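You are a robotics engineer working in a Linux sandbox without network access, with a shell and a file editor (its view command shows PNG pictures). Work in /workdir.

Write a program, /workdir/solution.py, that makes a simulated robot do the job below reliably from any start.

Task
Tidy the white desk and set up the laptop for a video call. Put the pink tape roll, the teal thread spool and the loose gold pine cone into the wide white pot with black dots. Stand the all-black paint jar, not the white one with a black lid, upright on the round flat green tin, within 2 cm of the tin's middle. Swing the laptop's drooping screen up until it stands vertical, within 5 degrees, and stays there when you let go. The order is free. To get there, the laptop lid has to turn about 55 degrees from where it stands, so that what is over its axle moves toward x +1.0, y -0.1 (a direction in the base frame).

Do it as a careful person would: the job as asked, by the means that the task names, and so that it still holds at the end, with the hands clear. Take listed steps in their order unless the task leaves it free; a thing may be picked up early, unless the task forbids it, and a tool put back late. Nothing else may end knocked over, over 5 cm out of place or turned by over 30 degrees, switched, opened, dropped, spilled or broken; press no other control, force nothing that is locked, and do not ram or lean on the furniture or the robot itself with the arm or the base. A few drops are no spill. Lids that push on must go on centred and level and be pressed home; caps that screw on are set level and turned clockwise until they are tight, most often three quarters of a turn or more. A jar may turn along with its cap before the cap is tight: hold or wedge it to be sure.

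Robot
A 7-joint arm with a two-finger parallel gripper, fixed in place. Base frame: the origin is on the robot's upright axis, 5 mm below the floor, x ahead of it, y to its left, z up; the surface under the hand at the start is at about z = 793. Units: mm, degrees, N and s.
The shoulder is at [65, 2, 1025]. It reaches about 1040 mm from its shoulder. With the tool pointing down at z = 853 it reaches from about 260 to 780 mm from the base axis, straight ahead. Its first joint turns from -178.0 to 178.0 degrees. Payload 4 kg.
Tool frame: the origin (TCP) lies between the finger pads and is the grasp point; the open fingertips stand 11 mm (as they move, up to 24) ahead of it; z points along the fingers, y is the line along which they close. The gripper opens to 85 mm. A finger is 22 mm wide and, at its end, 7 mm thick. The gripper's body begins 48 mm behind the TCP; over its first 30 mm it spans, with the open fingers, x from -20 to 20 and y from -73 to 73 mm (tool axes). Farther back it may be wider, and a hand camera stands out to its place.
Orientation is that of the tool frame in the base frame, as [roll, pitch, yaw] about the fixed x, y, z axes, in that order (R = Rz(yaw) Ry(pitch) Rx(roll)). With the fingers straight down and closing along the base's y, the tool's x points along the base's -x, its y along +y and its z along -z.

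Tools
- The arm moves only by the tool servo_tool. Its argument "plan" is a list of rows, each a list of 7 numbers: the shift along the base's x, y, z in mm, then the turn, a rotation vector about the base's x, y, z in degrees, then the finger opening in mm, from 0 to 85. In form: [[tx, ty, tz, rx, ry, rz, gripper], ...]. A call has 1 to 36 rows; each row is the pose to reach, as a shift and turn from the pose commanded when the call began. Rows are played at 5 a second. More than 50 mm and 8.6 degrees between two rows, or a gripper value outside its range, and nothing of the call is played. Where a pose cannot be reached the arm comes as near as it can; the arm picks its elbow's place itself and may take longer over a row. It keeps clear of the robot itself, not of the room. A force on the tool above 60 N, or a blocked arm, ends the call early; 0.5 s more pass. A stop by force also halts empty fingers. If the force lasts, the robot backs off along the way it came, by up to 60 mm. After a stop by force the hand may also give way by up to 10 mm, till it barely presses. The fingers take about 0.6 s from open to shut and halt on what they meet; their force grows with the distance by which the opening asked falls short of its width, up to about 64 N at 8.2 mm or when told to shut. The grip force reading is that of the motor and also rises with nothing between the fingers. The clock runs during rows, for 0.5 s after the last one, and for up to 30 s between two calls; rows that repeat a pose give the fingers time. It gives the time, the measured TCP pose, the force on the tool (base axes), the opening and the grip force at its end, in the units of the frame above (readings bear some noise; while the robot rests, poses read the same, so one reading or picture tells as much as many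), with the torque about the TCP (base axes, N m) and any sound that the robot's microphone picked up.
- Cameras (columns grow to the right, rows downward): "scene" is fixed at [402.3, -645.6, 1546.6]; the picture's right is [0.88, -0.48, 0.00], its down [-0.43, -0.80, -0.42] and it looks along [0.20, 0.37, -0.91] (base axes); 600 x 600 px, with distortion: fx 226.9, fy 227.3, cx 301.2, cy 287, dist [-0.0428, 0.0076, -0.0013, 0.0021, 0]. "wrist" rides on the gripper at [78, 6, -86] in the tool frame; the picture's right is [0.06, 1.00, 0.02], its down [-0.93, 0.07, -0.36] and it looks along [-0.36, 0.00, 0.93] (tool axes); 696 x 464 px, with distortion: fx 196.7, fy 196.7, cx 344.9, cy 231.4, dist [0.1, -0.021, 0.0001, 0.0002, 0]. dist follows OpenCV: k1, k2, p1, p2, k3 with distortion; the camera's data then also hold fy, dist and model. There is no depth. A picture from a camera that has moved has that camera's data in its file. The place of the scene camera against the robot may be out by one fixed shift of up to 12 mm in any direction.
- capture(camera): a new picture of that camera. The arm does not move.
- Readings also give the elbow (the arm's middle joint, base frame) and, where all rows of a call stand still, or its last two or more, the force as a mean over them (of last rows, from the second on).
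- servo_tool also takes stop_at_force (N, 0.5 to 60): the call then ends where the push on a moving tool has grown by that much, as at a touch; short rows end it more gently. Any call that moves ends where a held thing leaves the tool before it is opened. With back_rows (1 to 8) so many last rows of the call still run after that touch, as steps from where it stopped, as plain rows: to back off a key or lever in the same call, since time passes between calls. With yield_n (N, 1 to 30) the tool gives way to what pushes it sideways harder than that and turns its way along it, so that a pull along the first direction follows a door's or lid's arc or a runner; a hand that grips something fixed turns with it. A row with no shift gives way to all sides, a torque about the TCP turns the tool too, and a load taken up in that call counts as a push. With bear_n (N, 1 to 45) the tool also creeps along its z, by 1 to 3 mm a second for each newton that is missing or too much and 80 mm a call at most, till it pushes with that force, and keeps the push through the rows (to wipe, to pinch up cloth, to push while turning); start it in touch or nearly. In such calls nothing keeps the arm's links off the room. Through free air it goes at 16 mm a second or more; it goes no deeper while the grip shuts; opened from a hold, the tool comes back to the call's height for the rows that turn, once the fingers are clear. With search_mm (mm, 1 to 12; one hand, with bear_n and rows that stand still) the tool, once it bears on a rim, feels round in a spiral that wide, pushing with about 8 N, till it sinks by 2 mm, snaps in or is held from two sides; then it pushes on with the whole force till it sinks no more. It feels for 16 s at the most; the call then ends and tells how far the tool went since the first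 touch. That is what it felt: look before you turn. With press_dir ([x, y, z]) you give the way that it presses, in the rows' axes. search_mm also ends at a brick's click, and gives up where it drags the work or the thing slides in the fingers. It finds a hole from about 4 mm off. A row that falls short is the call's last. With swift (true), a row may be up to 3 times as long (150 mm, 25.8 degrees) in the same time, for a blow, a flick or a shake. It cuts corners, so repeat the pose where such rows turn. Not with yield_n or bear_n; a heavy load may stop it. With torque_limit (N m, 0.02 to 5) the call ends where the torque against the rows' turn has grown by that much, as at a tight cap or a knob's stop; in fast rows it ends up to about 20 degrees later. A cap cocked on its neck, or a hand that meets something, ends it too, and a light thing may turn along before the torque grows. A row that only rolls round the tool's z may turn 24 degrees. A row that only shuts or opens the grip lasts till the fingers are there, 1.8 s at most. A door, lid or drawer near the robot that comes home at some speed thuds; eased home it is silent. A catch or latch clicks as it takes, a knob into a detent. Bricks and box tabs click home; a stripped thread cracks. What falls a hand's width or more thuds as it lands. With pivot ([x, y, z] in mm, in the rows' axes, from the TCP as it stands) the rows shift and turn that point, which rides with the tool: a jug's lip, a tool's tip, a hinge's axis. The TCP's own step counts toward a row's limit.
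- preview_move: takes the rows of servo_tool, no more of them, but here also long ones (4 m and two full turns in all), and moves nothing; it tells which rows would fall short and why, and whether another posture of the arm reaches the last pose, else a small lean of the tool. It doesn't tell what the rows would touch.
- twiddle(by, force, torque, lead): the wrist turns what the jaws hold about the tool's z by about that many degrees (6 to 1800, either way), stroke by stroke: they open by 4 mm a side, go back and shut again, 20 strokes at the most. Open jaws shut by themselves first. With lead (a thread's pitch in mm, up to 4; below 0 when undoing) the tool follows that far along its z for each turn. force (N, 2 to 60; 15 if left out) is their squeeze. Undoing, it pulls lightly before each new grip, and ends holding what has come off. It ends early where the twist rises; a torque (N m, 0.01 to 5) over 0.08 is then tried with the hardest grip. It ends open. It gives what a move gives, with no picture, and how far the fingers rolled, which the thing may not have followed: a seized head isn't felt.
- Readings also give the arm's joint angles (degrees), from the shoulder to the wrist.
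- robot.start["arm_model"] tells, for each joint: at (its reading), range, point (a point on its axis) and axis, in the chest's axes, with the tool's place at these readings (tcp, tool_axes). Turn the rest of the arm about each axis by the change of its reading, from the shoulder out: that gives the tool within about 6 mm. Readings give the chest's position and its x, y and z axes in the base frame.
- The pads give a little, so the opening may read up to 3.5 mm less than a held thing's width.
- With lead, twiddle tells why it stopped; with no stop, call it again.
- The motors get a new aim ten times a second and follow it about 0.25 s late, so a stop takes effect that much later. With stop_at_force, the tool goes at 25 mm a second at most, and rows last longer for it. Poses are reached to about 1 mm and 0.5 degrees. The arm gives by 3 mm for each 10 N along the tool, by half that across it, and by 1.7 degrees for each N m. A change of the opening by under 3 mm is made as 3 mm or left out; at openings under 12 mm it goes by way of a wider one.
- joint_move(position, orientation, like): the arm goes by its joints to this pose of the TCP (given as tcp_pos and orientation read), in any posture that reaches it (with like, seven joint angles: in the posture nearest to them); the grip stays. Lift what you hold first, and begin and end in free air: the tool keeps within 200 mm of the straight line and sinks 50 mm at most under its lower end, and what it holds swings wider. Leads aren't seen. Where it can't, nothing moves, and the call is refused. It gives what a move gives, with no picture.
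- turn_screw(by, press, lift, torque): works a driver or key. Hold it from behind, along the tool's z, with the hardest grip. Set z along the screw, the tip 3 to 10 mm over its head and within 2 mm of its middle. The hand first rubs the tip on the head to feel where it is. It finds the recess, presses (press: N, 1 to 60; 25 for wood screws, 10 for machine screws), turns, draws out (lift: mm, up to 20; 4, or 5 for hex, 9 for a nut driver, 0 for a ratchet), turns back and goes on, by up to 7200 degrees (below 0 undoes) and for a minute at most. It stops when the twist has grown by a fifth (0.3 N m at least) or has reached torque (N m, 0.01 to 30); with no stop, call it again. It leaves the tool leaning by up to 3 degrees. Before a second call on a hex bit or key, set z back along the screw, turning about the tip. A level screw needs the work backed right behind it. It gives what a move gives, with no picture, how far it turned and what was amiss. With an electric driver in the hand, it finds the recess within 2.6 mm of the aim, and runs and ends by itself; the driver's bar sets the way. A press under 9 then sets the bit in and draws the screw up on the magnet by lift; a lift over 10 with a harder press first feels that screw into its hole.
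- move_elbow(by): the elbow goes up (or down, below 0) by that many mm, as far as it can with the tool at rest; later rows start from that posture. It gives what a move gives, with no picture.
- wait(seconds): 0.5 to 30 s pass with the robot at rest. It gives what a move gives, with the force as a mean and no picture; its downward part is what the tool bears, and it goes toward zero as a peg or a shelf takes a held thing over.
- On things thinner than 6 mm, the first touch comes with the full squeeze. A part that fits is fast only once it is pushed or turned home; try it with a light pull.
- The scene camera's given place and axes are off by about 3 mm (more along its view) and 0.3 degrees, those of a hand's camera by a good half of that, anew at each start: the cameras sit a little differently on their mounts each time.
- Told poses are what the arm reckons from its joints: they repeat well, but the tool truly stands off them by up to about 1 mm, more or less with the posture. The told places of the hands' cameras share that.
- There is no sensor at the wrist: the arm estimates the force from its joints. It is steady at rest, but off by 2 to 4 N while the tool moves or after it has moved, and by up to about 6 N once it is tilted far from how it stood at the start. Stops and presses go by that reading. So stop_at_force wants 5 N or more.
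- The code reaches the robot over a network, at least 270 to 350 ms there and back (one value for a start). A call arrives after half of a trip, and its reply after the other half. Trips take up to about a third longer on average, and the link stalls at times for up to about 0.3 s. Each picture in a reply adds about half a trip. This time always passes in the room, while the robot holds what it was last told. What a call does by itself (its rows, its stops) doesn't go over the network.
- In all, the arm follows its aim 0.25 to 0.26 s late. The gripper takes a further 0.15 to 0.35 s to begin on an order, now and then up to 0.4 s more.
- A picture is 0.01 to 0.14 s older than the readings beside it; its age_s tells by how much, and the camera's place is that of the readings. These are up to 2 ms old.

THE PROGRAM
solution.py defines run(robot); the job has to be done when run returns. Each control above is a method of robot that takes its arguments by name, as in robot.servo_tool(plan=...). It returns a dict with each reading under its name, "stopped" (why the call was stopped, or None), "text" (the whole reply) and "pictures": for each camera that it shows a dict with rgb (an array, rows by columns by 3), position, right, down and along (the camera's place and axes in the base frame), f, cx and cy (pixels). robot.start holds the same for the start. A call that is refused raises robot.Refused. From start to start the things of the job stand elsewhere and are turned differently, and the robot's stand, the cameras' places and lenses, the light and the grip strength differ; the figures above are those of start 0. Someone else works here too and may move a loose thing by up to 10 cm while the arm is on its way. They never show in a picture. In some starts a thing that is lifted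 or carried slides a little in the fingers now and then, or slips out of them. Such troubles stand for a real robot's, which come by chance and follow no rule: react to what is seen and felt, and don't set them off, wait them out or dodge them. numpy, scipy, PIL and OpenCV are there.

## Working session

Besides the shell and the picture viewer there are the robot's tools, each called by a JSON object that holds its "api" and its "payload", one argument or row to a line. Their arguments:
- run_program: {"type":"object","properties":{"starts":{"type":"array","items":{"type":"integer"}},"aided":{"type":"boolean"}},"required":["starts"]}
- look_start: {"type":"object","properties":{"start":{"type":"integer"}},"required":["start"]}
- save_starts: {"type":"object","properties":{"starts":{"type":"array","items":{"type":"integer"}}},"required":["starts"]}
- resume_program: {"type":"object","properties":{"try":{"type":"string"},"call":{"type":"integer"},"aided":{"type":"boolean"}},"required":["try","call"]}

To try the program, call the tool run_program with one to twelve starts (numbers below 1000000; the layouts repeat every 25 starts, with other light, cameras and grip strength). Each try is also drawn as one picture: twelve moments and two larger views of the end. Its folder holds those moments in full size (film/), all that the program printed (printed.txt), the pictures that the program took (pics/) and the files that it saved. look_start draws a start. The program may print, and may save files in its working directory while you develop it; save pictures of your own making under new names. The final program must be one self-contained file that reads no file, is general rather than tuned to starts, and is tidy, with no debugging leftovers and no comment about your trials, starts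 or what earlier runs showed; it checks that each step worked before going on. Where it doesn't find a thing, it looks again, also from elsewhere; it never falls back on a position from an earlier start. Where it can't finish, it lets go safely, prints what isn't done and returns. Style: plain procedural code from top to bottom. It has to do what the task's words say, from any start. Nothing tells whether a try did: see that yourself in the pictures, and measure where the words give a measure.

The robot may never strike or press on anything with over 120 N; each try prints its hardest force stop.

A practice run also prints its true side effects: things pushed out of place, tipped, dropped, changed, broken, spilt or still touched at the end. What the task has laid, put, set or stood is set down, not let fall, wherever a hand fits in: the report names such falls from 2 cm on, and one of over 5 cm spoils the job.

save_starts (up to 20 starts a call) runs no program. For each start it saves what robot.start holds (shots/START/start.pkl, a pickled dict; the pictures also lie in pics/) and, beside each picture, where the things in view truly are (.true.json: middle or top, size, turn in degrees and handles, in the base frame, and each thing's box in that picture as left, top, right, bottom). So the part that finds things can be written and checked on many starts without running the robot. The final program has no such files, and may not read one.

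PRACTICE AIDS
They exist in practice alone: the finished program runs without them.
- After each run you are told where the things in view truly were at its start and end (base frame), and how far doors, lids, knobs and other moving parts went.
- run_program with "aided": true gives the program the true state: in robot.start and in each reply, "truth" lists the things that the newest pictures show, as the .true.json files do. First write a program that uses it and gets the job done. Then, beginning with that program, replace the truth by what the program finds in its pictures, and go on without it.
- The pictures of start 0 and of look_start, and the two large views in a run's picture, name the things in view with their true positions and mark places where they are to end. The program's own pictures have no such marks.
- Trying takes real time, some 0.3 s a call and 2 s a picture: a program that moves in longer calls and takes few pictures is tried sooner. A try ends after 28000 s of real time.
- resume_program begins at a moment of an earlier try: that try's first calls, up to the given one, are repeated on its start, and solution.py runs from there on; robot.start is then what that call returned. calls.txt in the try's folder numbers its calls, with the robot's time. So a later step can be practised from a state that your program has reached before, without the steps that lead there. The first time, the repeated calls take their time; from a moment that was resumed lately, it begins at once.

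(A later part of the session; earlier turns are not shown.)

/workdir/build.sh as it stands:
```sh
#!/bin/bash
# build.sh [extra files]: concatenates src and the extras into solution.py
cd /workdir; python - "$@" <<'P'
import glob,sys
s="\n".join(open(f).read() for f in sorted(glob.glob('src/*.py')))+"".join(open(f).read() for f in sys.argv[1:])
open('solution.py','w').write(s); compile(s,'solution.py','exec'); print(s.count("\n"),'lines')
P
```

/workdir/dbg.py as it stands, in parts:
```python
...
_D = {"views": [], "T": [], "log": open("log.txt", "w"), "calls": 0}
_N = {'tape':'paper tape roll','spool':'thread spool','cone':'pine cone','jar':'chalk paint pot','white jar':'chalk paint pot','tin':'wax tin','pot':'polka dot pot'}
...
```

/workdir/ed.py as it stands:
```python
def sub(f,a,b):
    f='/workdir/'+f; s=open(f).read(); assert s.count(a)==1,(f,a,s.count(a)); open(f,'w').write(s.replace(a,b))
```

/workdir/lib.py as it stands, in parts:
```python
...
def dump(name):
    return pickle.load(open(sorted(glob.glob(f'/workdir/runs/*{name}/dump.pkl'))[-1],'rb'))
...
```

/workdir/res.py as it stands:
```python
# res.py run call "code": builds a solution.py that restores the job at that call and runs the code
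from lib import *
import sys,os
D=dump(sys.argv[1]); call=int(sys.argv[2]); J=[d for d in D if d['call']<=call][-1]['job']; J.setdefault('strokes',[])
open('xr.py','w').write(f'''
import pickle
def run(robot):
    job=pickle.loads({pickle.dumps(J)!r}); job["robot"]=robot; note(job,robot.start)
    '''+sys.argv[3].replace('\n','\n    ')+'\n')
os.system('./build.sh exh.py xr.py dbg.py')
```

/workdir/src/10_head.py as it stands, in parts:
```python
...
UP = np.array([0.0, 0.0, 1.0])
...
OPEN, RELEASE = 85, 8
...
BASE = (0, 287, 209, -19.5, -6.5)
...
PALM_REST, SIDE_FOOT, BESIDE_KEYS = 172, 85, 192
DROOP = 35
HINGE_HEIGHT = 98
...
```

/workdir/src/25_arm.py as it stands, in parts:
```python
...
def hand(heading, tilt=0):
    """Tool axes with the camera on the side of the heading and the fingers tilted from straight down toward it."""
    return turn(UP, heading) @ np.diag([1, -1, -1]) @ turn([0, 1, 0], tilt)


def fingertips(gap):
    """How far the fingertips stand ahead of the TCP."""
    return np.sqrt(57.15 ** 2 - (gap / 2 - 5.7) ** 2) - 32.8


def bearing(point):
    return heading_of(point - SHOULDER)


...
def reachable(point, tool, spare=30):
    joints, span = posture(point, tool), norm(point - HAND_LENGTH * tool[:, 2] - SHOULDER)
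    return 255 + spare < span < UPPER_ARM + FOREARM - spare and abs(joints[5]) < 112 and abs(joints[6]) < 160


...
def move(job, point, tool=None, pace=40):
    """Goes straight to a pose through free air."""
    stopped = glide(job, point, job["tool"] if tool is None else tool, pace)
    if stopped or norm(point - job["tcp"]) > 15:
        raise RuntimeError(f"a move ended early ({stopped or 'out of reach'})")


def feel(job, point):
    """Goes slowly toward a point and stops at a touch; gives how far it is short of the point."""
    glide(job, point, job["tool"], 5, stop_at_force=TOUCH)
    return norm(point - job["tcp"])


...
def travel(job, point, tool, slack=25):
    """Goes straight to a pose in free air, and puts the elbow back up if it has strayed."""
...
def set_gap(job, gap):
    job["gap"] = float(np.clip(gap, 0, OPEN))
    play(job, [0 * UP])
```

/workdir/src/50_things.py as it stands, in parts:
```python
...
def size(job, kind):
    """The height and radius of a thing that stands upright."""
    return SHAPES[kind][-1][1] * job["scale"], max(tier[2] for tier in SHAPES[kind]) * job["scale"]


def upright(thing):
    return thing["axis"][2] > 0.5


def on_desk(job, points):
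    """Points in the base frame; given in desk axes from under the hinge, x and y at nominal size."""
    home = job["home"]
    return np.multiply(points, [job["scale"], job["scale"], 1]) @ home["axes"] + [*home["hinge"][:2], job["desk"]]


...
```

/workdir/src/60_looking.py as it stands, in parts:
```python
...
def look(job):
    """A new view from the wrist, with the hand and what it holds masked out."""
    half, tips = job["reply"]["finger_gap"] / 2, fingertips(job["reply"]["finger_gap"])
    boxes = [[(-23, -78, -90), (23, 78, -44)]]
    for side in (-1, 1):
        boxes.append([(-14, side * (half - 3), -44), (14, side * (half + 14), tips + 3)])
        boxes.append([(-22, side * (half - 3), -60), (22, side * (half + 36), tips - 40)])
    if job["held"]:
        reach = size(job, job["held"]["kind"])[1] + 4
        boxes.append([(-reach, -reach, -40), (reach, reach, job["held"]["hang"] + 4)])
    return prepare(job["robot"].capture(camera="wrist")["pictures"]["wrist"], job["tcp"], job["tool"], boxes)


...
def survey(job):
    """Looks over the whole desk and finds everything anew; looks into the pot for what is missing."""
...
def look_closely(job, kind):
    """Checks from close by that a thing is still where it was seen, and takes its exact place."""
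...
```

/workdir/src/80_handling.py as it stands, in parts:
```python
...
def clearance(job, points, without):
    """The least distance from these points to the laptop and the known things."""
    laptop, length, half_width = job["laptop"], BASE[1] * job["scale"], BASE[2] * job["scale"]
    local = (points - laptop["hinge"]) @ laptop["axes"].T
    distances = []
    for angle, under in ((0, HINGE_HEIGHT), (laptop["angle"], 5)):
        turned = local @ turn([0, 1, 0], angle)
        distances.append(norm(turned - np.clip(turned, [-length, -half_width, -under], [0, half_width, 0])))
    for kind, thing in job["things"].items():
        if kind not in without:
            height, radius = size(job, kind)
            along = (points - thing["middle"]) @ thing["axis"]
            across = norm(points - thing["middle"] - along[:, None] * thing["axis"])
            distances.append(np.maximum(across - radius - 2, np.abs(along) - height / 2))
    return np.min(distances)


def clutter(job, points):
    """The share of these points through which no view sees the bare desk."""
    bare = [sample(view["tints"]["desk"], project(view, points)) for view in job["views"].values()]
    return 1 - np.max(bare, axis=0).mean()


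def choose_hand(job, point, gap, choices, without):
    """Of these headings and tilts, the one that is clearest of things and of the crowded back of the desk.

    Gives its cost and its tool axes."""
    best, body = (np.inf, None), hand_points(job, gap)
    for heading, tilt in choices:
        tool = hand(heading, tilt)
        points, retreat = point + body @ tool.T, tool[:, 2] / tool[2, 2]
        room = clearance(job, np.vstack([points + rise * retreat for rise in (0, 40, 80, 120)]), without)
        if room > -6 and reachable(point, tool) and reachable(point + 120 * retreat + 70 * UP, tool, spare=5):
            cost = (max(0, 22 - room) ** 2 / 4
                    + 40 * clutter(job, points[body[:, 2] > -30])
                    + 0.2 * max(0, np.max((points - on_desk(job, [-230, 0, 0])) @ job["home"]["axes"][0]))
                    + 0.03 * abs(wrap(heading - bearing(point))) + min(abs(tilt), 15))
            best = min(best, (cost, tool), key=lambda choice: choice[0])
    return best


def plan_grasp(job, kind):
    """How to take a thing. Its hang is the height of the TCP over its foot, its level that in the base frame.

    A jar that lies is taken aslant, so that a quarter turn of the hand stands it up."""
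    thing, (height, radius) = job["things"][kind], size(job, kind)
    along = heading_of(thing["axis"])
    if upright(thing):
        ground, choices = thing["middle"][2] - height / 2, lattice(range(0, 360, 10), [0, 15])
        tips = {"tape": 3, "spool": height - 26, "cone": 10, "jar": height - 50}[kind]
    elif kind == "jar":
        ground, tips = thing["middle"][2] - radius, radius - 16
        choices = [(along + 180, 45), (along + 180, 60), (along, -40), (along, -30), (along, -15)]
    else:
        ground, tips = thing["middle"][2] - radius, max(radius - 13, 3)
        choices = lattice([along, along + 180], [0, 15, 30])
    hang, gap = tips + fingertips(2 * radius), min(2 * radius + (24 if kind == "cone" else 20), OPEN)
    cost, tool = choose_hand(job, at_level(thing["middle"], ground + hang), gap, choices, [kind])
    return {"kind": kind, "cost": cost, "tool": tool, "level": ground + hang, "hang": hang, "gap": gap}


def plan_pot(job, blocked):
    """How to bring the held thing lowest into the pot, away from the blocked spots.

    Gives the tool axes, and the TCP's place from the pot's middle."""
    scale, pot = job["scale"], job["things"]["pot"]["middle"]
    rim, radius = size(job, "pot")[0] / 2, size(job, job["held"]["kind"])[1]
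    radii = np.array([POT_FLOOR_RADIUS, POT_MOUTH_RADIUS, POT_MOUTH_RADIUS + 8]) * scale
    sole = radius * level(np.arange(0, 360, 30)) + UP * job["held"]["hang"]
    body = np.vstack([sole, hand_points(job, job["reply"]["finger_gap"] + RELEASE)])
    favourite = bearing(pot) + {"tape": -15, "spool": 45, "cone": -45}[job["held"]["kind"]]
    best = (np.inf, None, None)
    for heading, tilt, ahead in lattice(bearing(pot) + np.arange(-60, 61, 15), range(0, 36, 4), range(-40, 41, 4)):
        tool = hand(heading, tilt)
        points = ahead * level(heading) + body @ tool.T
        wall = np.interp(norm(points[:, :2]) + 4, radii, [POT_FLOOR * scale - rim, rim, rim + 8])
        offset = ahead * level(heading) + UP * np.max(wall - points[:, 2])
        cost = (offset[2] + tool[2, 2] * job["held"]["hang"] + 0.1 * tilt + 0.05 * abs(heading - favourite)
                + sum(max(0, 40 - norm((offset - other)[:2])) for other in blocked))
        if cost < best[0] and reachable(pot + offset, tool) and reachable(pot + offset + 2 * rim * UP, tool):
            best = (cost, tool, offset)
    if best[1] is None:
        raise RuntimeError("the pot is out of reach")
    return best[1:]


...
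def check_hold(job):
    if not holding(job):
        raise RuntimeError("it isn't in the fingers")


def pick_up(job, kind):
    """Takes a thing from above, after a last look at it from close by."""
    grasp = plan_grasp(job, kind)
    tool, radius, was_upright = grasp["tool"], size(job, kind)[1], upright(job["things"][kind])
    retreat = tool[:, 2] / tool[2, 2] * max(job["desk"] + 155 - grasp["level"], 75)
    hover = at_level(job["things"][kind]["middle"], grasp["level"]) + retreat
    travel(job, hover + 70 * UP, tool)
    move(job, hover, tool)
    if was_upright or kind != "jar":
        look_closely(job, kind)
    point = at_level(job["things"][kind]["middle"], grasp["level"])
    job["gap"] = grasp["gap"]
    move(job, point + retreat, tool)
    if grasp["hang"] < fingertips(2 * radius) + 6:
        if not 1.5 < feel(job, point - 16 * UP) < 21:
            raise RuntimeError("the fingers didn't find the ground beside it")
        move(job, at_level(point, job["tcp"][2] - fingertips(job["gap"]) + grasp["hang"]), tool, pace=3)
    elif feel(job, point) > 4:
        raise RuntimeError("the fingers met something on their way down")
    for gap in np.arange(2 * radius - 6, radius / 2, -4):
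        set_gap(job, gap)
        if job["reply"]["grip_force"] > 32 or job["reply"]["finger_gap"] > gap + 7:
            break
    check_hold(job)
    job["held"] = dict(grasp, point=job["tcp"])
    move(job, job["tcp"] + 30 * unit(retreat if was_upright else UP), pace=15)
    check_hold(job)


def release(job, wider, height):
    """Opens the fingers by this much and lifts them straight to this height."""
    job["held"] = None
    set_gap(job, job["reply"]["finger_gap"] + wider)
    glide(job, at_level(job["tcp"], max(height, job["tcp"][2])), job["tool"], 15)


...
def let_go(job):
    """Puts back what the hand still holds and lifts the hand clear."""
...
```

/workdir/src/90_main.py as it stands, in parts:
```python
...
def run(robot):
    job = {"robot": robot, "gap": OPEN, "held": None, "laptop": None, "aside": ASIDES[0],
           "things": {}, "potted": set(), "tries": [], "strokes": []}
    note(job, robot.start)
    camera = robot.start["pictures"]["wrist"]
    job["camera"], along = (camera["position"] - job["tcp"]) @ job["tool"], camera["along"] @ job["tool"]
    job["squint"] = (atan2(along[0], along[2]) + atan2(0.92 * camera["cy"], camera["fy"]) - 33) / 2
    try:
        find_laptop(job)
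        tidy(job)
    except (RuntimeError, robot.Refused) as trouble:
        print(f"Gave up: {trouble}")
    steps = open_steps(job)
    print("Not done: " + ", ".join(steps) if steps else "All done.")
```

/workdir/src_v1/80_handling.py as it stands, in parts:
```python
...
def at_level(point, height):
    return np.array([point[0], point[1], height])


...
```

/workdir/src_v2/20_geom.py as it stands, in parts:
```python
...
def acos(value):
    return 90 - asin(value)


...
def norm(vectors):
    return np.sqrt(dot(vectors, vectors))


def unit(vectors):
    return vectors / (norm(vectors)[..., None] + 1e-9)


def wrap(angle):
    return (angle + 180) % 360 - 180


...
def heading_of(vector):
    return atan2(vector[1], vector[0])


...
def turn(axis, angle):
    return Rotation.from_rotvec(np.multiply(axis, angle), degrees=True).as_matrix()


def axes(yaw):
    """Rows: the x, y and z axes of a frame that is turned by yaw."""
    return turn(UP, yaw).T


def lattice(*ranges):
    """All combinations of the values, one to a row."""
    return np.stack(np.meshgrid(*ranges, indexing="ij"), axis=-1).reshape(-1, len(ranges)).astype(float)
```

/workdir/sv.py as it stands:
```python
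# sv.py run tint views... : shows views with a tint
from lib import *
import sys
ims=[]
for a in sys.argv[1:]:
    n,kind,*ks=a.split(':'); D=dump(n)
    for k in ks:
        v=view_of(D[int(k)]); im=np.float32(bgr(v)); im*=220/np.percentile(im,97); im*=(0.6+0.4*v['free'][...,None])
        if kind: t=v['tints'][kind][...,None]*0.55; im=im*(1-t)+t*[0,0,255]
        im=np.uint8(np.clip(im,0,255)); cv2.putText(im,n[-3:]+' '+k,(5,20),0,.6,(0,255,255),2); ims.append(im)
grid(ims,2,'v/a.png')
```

View /workdir/v/a.png

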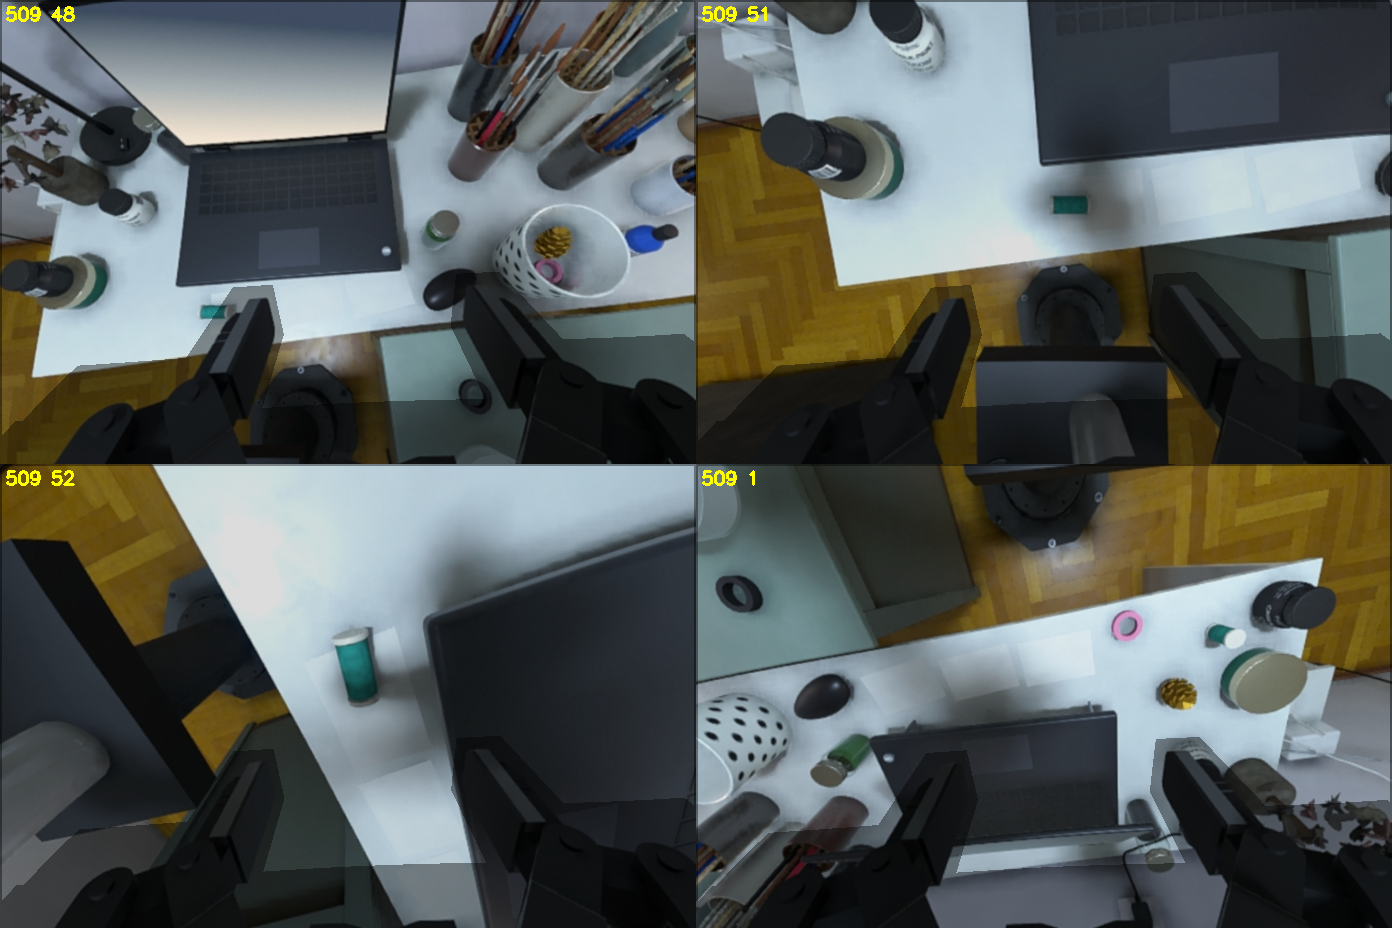

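```bash
cd /workdir && rm -rf src_v3 && cp -r src src_v3 && python - <<'P'
from ed import sub
F='src/80_handling.py'
sub('src/10_head.py','''DROOP = 35''','''POWER_KEY = (-252, -184, -6.5)
DROOP = 35''')
sub(F,'''    """The least distance from these points to the laptop and the known things."""
''','''    """The least distance from these points to the known things and the laptop; its base counts if they go below it."""
''')
sub(F,'''    distances = []
    for angle, under in ((0, HINGE_HEIGHT), (laptop["angle"], 5)):
        turned = local @ turn([0, 1, 0], angle)
        distances.append(norm(turned - np.clip(turned, [-length, -half_width, -under], [0, half_width, 0])))
''','''    distances, plates = [norm(local - np.multiply(POWER_KEY, job["scale"])) - 22], [(laptop["angle"], 5)]
    if local[:, 2].min() < BASE[4]:
        plates.append((0, HINGE_HEIGHT))
    for angle, under in plates:
        turned = local @ turn([0, 1, 0], angle)
        outside = norm(turned - np.clip(turned, [-length, -half_width, -under], [0, half_width, 0]))
        distances.append(np.where(outside > 0, outside, -np.inf))
''')
sub(F,'''    Gives its cost and its tool axes."""''','''    Poses that were tried before cost more. Gives the cost and the tool axes."""''')
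sub(F,'''reachable(point + 120 * retreat + 70 * UP, tool, spare=5):
''','''reachable(point + 120 * retreat, tool, spare=0):
            tried = sum(norm(point - place) < 25 and np.sum(tool * other) > 2.8 for place, other in job["grasps"])
''')
sub(F,'''                    + 40 * clutter(job, points[body[:, 2] > -30])
''','''                    + 40 * clutter(job, points[body[:, 2] > -30]) + 40 * tried
''')
sub(F,'''min(abs(tilt), 15))''','''np.interp(abs(tilt), [0, 15, 45], [0, 15, 27]))''')
s=open(F).read()
a=s.index('def plan_grasp'); b=s.index('def plan_pot')
s=s[:a]+'''def ways_to_take(job, kind):
    """How high over the ground the fingertips stay, and the widths to grip, each with its headings and tilts.

    A jar that lies is taken aslant, so that a quarter turn of the hand stands it up."""
    thing, (height, radius) = job["things"][kind], size(job, kind)
    along, tilts = heading_of(thing["axis"]), [0, 15, 30, 45]
    if kind == "jar":
        if not upright(thing):
            return radius - 16, [(2 * radius, [*lattice([along + 180], [45, 60]), *lattice([along], [-40, -30, -15])])]
        goal = job["things"]["tin"]["middle"] + UP * height
        tilts = [tilt for tilt in tilts[:3] if reachable(goal, hand(bearing(goal), tilt), spare=45)]
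    if upright(thing):
        tips = {"tape": 3, "spool": height - 26, "cone": 10, "jar": height - 50}[kind]
        return tips, [(2 * radius, lattice(range(0, 360, 10), tilts))]
    return max(radius - 13, 3), [(2 * radius, lattice([along, along + 180], tilts)),
                                 (height, lattice([along - 90, along + 90], tilts))]


def plan_grasp(job, kind):
    """The best way to take a thing.

    Its hang is the height of the TCP over the thing's foot, its spread how far the thing stands out sideways."""
    thing, (height, radius) = job["things"][kind], size(job, kind)
    rise, spread = (height / 2, radius) if upright(thing) else (radius, max(height / 2, radius))
    (tips, ways), grasps = ways_to_take(job, kind), []
    for width, choices in ways:
        hang, gap = tips + fingertips(width), min(width + (24 if kind == "cone" else 20), OPEN)
        point = thing["middle"] + UP * (hang - rise)
        cost, tool = choose_hand(job, point, gap, choices, [kind])
        grasps.append({"kind": kind, "cost": cost + 25 * len(grasps), "point": point, "tool": tool,
                       "width": width, "gap": gap, "hang": hang, "spread": spread})
    return min(grasps, key=lambda grasp: grasp["cost"])


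'''+s[b:]
a=s.index('def pick_up'); b=s.index('def release')
s=s[:a]+'''def tighten(job, width):
    """Closes the fingers step by step on a thing of this width, until they hold it firmly."""
    while job["reply"]["grip_force"] < 30 and job["gap"] > max(job["reply"]["finger_gap"] - 7, width / 4):
        set_gap(job, job["gap"] - 4)
    check_hold(job)


def pick_up(job, kind):
    """Takes a thing from above, after a last look at it from close by."""
    grasp, was_upright = plan_grasp(job, kind), upright(job["things"][kind])
    point, tool, width = grasp["point"], grasp["tool"], grasp["width"]
    job["grasps"].append((point, tool))
    retreat = tool[:, 2] / tool[2, 2] * max(job["desk"] + 155 - point[2], 75)
    travel(job, point + retreat + 70 * UP, tool)
    move(job, point + retreat, tool)
    if was_upright or kind != "jar":
        look_closely(job, kind)
        point = at_level(job["things"][kind]["middle"], point[2])
    job["gap"] = grasp["gap"]
    move(job, point + retreat, tool)
    if grasp["hang"] < fingertips(width) + 6:
        if not 1.5 < feel(job, point - 16 * UP) < 21:
            raise RuntimeError("the fingers didn't find the ground beside it")
        move(job, at_level(point, job["tcp"][2] - fingertips(job["gap"]) + grasp["hang"]), tool, pace=3)
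    elif feel(job, point) > 4:
        raise RuntimeError("the fingers met something on their way down")
    set_gap(job, width - 6)
    tighten(job, width)
    job["held"] = dict(grasp, point=job["tcp"])
    move(job, job["tcp"] + 30 * unit(retreat), pace=15)
    check_hold(job)
    tighten(job, width)


'''+s[b:]
open(F,'w').write(s)
sub(F,'''    rim, radius = size(job, "pot")[0] / 2, size(job, job["held"]["kind"])[1]
''','''    rim, radius = size(job, "pot")[0] / 2, job["held"]["spread"]
''')
sub('src/60_looking.py','''size(job, job["held"]["kind"])[1] + 4''','''job["held"]["spread"] + 4''')
sub('src/90_main.py','''"strokes": []}''','''"strokes": [], "grasps": []}''')
P
awk 'length>120' src/*.py; sed -n '/^def carry_to_pot/,$p' src/80_handling.py
```

```text
def carry_to_pot(job, tool, height):
    """Carries the held thing low over the laptop's base to where the camera sees the pot's rim."""
    laptop = job["laptop"]
    if (job["tcp"] - laptop["hinge"]) @ laptop["axes"][1] > 0:
        tops = [thing["middle"][2] + size(job, kind)[0] / 2 for kind, thing in job["things"].items() if kind != "pot"]
        low = max(laptop["hinge"][2], *tops) + job["held"]["hang"] + 22
        before = max(BASE[1] * job["scale"] - 70, LID[1] * job["scale"] * cos(laptop["angle"]) + 130)
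        move(job, at_level(job["tcp"], low), pace=25)
        move(job, at_level(by_lid(laptop, 0, before, 0), low), hand(laptop["yaw"] - 30), pace=30)
    else:
        move(job, at_level(job["tcp"], height), pace=25)
    move(job, at_level(job["things"]["pot"]["middle"] - 75 * level(heading_of(tool[:, 0])), height), tool, pace=30)


def put_in_pot(job, kind):
    """Lowers a thing into the pot as far as the hand fits; tries another spot if it meets something."""
    pick_up(job, kind)
    height, blocked = job["desk"] + job["held"]["hang"] + size(job, "pot")[0] + 30, []
    carry_to_pot(job, plan_pot(job, blocked)[0], height)
    look_closely(job, "pot")
    pot = job["things"]["pot"]["middle"]
    for _ in range(3):
        tool, offset = plan_pot(job, blocked)
        move(job, at_level(job["tcp"], height), pace=20)
        move(job, at_level(pot + offset, height), tool, pace=20)
        check_hold(job)
        short = feel(job, pot + offset)
        check_hold(job)
        if short < 30:
            break
        blocked.append(offset)
    if job["tcp"][2] > height - 65:
        raise RuntimeError("it didn't go into the pot")
    if short > 2:
        move(job, job["tcp"] + 4 * UP)
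    release(job, RELEASE, height + 20)
    set_gap(job, OPEN)
    job["potted"].add(kind)


def stand_jar_on_tin(job):
    jar = job["things"]["jar"]
    pick_up(job, "jar")
    up = jar["axis"] @ job["held"]["tool"]
    rise = UP * (size(job, "tin")[0] / 2 + (job["held"]["hang"] if upright(jar) else size(job, "jar")[0] / 2))
    point = job["things"]["tin"]["middle"] + rise
    tool = choose_hand(job, point, OPEN, lattice(range(0, 360, 10), [atan2(up[0], -up[2])]), ["jar", "tin"])[1]
    if tool is None:
        raise RuntimeError("the tin is out of reach")
    height = point[2] + (18 if upright(jar) else 35)
    move(job, at_level(job["tcp"], height), pace=20)
    if upright(jar):
        move(job, at_level(point - 25 * tool[:, 0] - 50 * tool[:, 2], height), tool, pace=20)
        look_closely(job, "tin")
        point = job["things"]["tin"]["middle"] + rise
    move(job, at_level(point, height), tool, pace=10)
    check_hold(job)
    if not 2 < feel(job, point - 12 * UP) < 27:
        raise RuntimeError("it didn't come to stand on the tin")
    release(job, 18, point[2] + 110)


def let_go(job):
    """Puts back what the hand still holds and lifts the hand clear."""
    held = job["held"]
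    if held and holding(job):
        height = job["desk"] + size(job, "pot")[0] + held["hang"] + 20
        glide(job, at_level(job["tcp"], height), job["tool"], 20)
        glide(job, at_level(held["point"], height), held["tool"], 30)
        feel(job, at_level(job["tcp"], held["point"][2] - 10))
    release(job, RELEASE, job["desk"] + 230)
```

```bash
cd /workdir && python - <<'P'
from ed import sub
F='src/80_handling.py'
sub(F,'''        height = job["desk"] + size(job, "pot")[0] + held["hang"] + 20
''','''        over_pot = job["desk"] + size(job, "pot")[0] + held["hang"]
        height = (job["tcp"][2] if held["kind"] == "jar" else over_pot) + 20
''')
sub('res.py',"J.setdefault('strokes',[])","J.setdefault('strokes',[]); J.setdefault('grasps',[])")
P
grep -n "travel<pick_up" runs/069_start509/log.txt | cut -c1-60
cat >> exh.py <<'P'
def where(job,kind):
    T=[t for t in _D["T"][::-1] if t["name"]==_N[kind]]
    loc=lambda c:(job["home"]["axes"]@(np.array(c)-on_desk(job,[0,0,0]))/[job["scale"],job["scale"],1]).round().astype(int)
    T=[t for t in T if loc(t["centre"])[0]>-480]; s=job["things"].get(kind)
    return "%s true %s seen %s"%(kind,T and (loc(T[0]["centre"]),T[0]["tilt"]),s and (loc(s["middle"]).tolist(),round(float(wrap(heading_of(s["axis"])-job["home"]["yaw"]))),int(s["axis"][2]),round(float(s["score"]),2)))
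def shuffle(job,L):
    """picks each thing up and leaves it at an awkward place"""
    for kind,(x,y,z),rel,tilt in L:
        for k in range(3):
            survey(job); 
            if kind not in job["things"]: print(where(job,kind),"NOT FOUND"); break
            g=plan_grasp(job,kind)
            print(where(job,kind),"cost %.0f w%.0f"%(g["cost"],g["width"]),None if g["tool"] is None else (round(float(wrap(heading_of(g["tool"][:,0])-job["home"]["yaw"]))),round(float(acos(-g["tool"][2,2])))),"call",_D["calls"])
            if g["tool"] is None: break
            try:
                pick_up(job,kind); l=job["laptop"]; p=at_level(l["hinge"]+job["scale"]*np.array([x,y,0])@l["axes"],job["desk"]+z+job["held"]["hang"]); t=hand(l["yaw"]+rel,tilt); r=t[:,2]/t[2,2]
                move(job,at_level(job["tcp"],job["desk"]+190)); travel(job,p+r*(job["desk"]+190-p[2]),t); feel(job,p); job["held"]=None; set_gap(job,job["gap"]+20); move(job,job["tcp"]+110*r,pace=20); release(job,0,job["desk"]+230); break
            except RuntimeError as e: print("  trouble",e); let_go(job)
P
python res.py 069_start509 227 "shuffle(job,[('spool',(-200,60,100),30,0),('spool',(-60,-60,100),0,45),('spool',(-250,-150,100),0,0),('spool',(-220,245,5),-60,30),('spool',(-310,-100,5),0,30),('spool',(-330,-245,5),20,20)])
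survey(job); print(where(job,'spool')); tidy(job); print(open_steps(job))"
```

```text
119:   113 s travel<pick_up<put_in_pot t333 [394, 117, 1027]
169:   145 s travel<pick_up<put_in_pot t421 [418, 267, 1027]
210:   169 s travel<pick_up<put_in_pot t485 [519, 210, 1026]
258:   200 s travel<pick_up<stand_jar_on_tin t569 [381, 349,
300:   228 s travel<pick_up<put_in_pot t640 [441, 40, 1026] 
301:   229 j take_posture<travel<pick_up<put_in_pot t642 [44
336:   250 s travel<pick_up<put_in_pot t700 [442, 40, 1026] 
337:   251 j take_posture<travel<pick_up<put_in_pot t703 [44
372:   272 s travel<pick_up<put_in_pot t760 [441, 39, 1026] 
373:   273 j take_posture<travel<pick_up<put_in_pot t763 [44
408:   294 s travel<pick_up<put_in_pot t818 [444, 41, 1027] 
442:   314 s travel<pick_up<put_in_pot t872 [442, 40, 1026] 
443:   315 j take_posture<travel<pick_up<put_in_pot t875 [44
1369 lines
```

{"api": "resume_program", "payload": {
  "try": "069_start509",
  "call": 227,
  "aided": true
}}

```text
start 509: the program ran to its end; ended at 1662 s after 363 calls; force stops 0; side effects: none; picture: runs/070_start509/film.png
truly, at the start (base frame, mm): paper tape roll middle [394.0, 118.0, 811.0], turned 123.0 degrees; polka dot pot middle [537.0, -611.0, 869.0], turned 177.0 degrees; thread spool middle [419.0, 268.0, 832.0], turned 20.0 degrees; pine cone middle [518.0, 211.0, 837.0], turned -10.0 degrees; chalk paint pot middle [381.0, 349.0, 842.0], turned 55.0 degrees; wax tin middle [506.0, 350.0, 827.0], turned -82.0 degrees; laptop lid middle [699.0, -116.0, 985.0], turned to 35.0 degrees (shut 0.0, open 125.0); note slip middle [445.0, -4.0, 803.0], its own corners [[396.0, 57.0, 803.0], [411.0, -75.0, 803.0], [495.0, -65.0, 803.0], [480.0, 67.0, 803.0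]], 100% lying open; note slip middle [463.0, -152.0, 803.0], its own corners [[409.0, -94.0, 803.0], [433.0, -225.0, 803.0], [516.0, -209.0, 803.0], [492.0, -79.0, 803.0]], 100% lying open; laptop middle [673.0, -117.0, 888.0], turned -87.0 degrees
truly, at the end (base frame, mm): paper tape roll middle [515.0, -630.0, 817.0], turned 34.0 degrees; polka dot pot middle [537.0, -612.0, 869.0], turned 176.0 degrees; thread spool middle [516.0, -644.0, 846.0], turned 42.0 degrees; pine cone middle [565.0, -626.0, 843.0], turned 149.0 degrees; chalk paint pot middle [507.0, 351.0, 891.0], turned 174.0 degrees; wax tin middle [506.0, 350.0, 827.0], turned -82.0 degrees; laptop lid middle [785.0, -109.0, 1046.0], turned to 88.6 degrees (shut 0.0, open 125.0); note slip middle [445.0, -4.0, 803.0], its own corners [[395.0, 56.0, 803.0], [411.0, -76.0, 803.0], [496.0, -65.0, 803.0], [479.0, 67.0, 803.0]], 100% lying open; note slip middle [463.0, -152.0, 803.0], its own corners [[409.0, -94.0, 803.0], [433.0, -225.0, 803.0], [516.0, -209.0, 803.0], [492.0, -79.0, 803.0]], 100% lying open; laptop middle [645.0, -118.0, 888.0], turned -87.0 degrees; laptop riser middle [670.0, -117.0, 841.0], turned -87.0 degrees
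truly, parts that move: laptop lid turns from 0 (shut) to 125 (open) degrees: 35 at the start, 34.9 to 88.6 on the way, 88.6 at the end; laptop power key slides from 0 (shut) to 3 (open) mm: -0 at the start, -0 to -0 on the way, -0 at the end; arm lamp switch turns from -9 (shut) to 9 (open) degrees: -9 at the start, -9 to -9 on the way, -9 at the end
spool true (array([-364,  170,   17]), 90) seen ([-365, 166, 15], 77, 0, 0.6) cost 55 w60 (-13, 15) call 13
spool true (array([-238,   56,  112]), 90) seen ([-234, 53, 108], 117, 0, 0.63) cost 54 w29 (-63, 0) call 41
spool true (array([-65, -58, 112]), 90) seen ([-61, -60, 108], -3, 0, 0.55) cost 195 w29 (-3, 45) call 71
spool true (array([-386, -240,   16]), 89) seen ([-389, -242, 15], -3, 0, 0.63) cost 9 w29 (-3, 0) call 100
  trouble the fingers didn't find the ground beside it
spool true (array([-386, -240,   16]), 89) seen ([-388, -241, 15], -3, 0, 0.62) cost 10 w29 (177, 0) call 121
  trouble the fingers didn't find the ground beside it
spool true (array([-386, -240,   16]), 89) seen ([-385, -241, 15], -3, 0, 0.63) cost 27 w60 (-93, 0) call 142
  trouble the fingers didn't find the ground beside it
spool true (array([-386, -240,   16]), 89) seen ([-390, -241, 15], -3, 0, 0.63) cost 27 w29 (-3, 30) call 162
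  trouble the fingers didn't find the ground beside it
spool true (array([-386, -240,   16]), 89) seen ([-389, -242, 15], -3, 0, 0.62) cost 29 w60 (87, 0) call 183
  trouble the fingers didn't find the ground beside it
spool true (array([-386, -240,   16]), 89) seen ([-389, -242, 15], -3, 0, 0.63) cost 49 w29 (-3, 0) call 205
  trouble the fingers didn't find the ground beside it
spool true (array([-386, -240,   16]), 89) seen ([-386, -241, 15], -3, 0, 0.62) cost 50 w29 (177, 0) call 226
  trouble the fingers didn't find the ground beside it
spool true (array([-386, -240,   16]), 89) seen ([-388, -241, 15], -3, 0, 0.62) cost 67 w60 (-93, 0) call 247
  trouble the fingers didn't find the ground beside it
spool true (array([-386, -240,   16]), 89) seen ([-388, -241, 15], -3, 0, 0.63) cost 67 w29 (-3, 30) call 267
  trouble the fingers didn't find the ground beside it
spool true (array([-386, -240,   16]), 89) seen ([-390, -241, 15], -3, 0, 0.62)
Trouble with the spool: the fingers didn't find the ground beside it
Trouble with the spool: the fingers didn't find the ground beside it
[]
 ['screen', 'tape', 'spool', 'cone', 'jar', 'spool', 'spool', 'spool']
```

```bash
cd /workdir && grep "feel<pick_up\|spot spool \[[0-9]*\] " runs/070_start509/log.txt | cut -c1-150 | sed 's/<shuffle//' | tail -24; python - <<'P'
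from lib import *
D=dump('070_start509'); K=[i for i,d in enumerate(D) if 'look_closely' in d['who']]; print(K)
import os; os.system('python sv.py 070_start509::%d:%d 070_start509:desk:%d:%d'%(K[3],K[5],K[3]-5,K[3]-4))
P
```

```text
spot spool [23] 0.62 [436, -373, 816] [1. 0. 0.] err [-3, -1, -1] tilt 89
   106 s feel<pick_up t906 [436, -373, 846] [-2, -1, 0] 49.2 0.0 [-44, 41, 1, 86, 0, 53, 45] stopped in row 24: the force on the tool changed 
spot spool [29] 0.62 [440, -371, 816] [1. 0. 0.] err [1, 1, -1] tilt 89
   128 s feel<pick_up t970 [439, -371, 851] [-2, 0, 0] 49.2 0.1 [-42, 41, 4, 85, -3, 54, -134] stopped in row 24: the force on the tool change
spot spool [35] 0.61 [435, -373, 816] [1. 0. 0.] err [-4, -1, -1] tilt 89
   148 s feel<pick_up t1028 [435, -372, 869] [0, 0, 0] 80.4 0.5 [-44, 39, 3, 84, -2, 56, -44] stopped in row 20: the force on the tool changed
spot spool [41] 0.62 [442, -373, 816] [1. 0. 0.] err [3, -1, -1] tilt 89
   168 s feel<pick_up t1090 [428, -372, 842] [4, 0, -1] 49.2 0.0 [-66, 36, -8, 108, -48, 29, 102] stopped in row 28: the force on the tool cha
spot spool [47] 0.61 [443, -372, 816] [1. 0. 0.] err [4, 0, -1] tilt 89
   189 s feel<pick_up t1156 [443, -372, 869] [1, 1, 1] 80.4 0.5 [-45, 40, -2, 82, 1, 58, 133] stopped in row 20: the force on the tool changed
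spot spool [53] 0.63 [436, -373, 816] [1. 0. 0.] err [-3, -1, -1] tilt 89
   211 s feel<pick_up t1222 [435, -372, 844] [0, -1, -1] 49.2 0.0 [-44, 41, 0, 86, 0, 53, 45] stopped in row 25: the force on the tool changed
spot spool [59] 0.62 [439, -371, 816] [1. 0. 0.] err [0, 1, -1] tilt 89
   233 s feel<pick_up t1287 [438, -371, 848] [0, -1, -2] 49.2 0.0 [-43, 41, 3, 85, -2, 54, -133] stopped in row 24: the force on the tool chan
spot spool [65] 0.62 [440, -372, 816] [1. 0. 0.] err [1, 0, -1] tilt 89
   253 s feel<pick_up t1345 [439, -371, 868] [1, -1, 1] 80.4 1.1 [-43, 39, 2, 84, -2, 57, -44] stopped in row 20: the force on the tool change
spot spool [71] 0.62 [443, -373, 816] [1. 0. 0.] err [4, -1, -1] tilt 89
   273 s feel<pick_up t1407 [430, -372, 840] [2, 2, 1] 49.2 0.0 [-66, 37, -9, 108, -48, 28, 102] stopped in row 29: the force on the tool chan
spot spool [77] 0.61 [443, -371, 816] [1. 0. 0.] err [4, 1, -1] tilt 89
   294 s feel<pick_up<put_in_pot t1474 [443, -371, 869] [2, 0, 1] 80.4 0.3 [-44, 40, -1, 83, 1, 57, 133] stopped in row 20: the force on the tool chan
spot spool [83] 0.61 [441, -371, 816] [1. 0. 0.] err [2, 1, -1] tilt 89
   317 s feel<pick_up<put_in_pot t1543 [440, -371, 846] [-2, 1, 1] 49.2 0.1 [-42, 41, 3, 85, -2, 54, -134] stopped in row 25: the force on the tool ch
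spot spool [89] 0.63 [436, -373, 816] [1. 0. 0.] err [-3, -1, -1] tilt 89
   337 s feel<pick_up<put_in_pot t1603 [436, -373, 824] [1, 1, 1] 49.2 0.1 [-45, 43, 0, 86, -1, 51, 46] stopped in row 29: the force on the tool chang
[5, 11, 17, 23, 29, 35, 41, 47, 53, 59, 65, 71, 77, 83, 89, 90]
```

View /workdir/v/a.png

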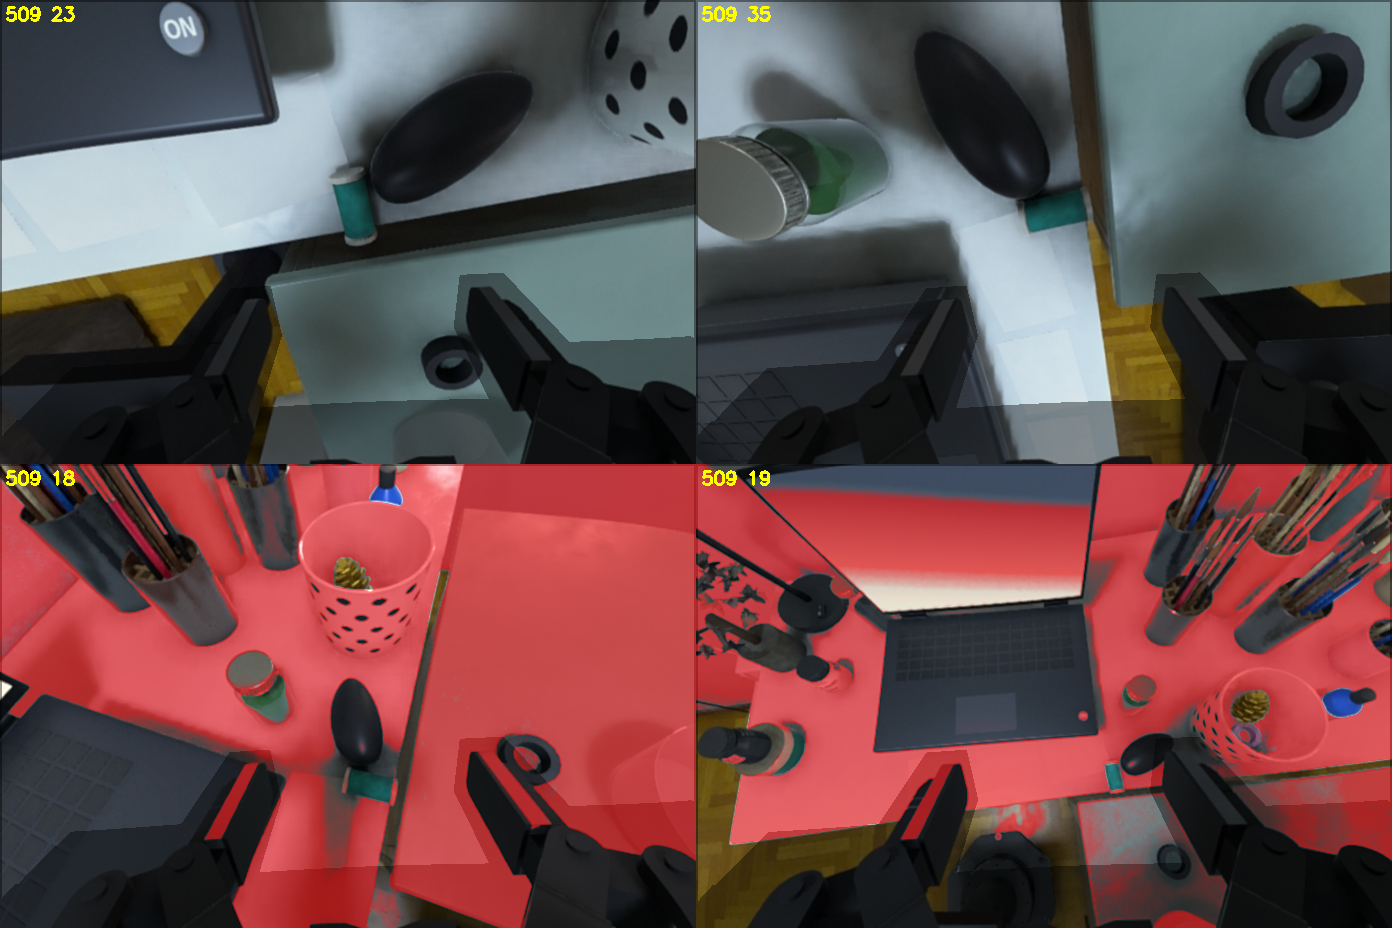

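```bash
cd /workdir && ./build.sh dbg.py && awk 'length>120' src/*.py
```

```text
1261 lines
```

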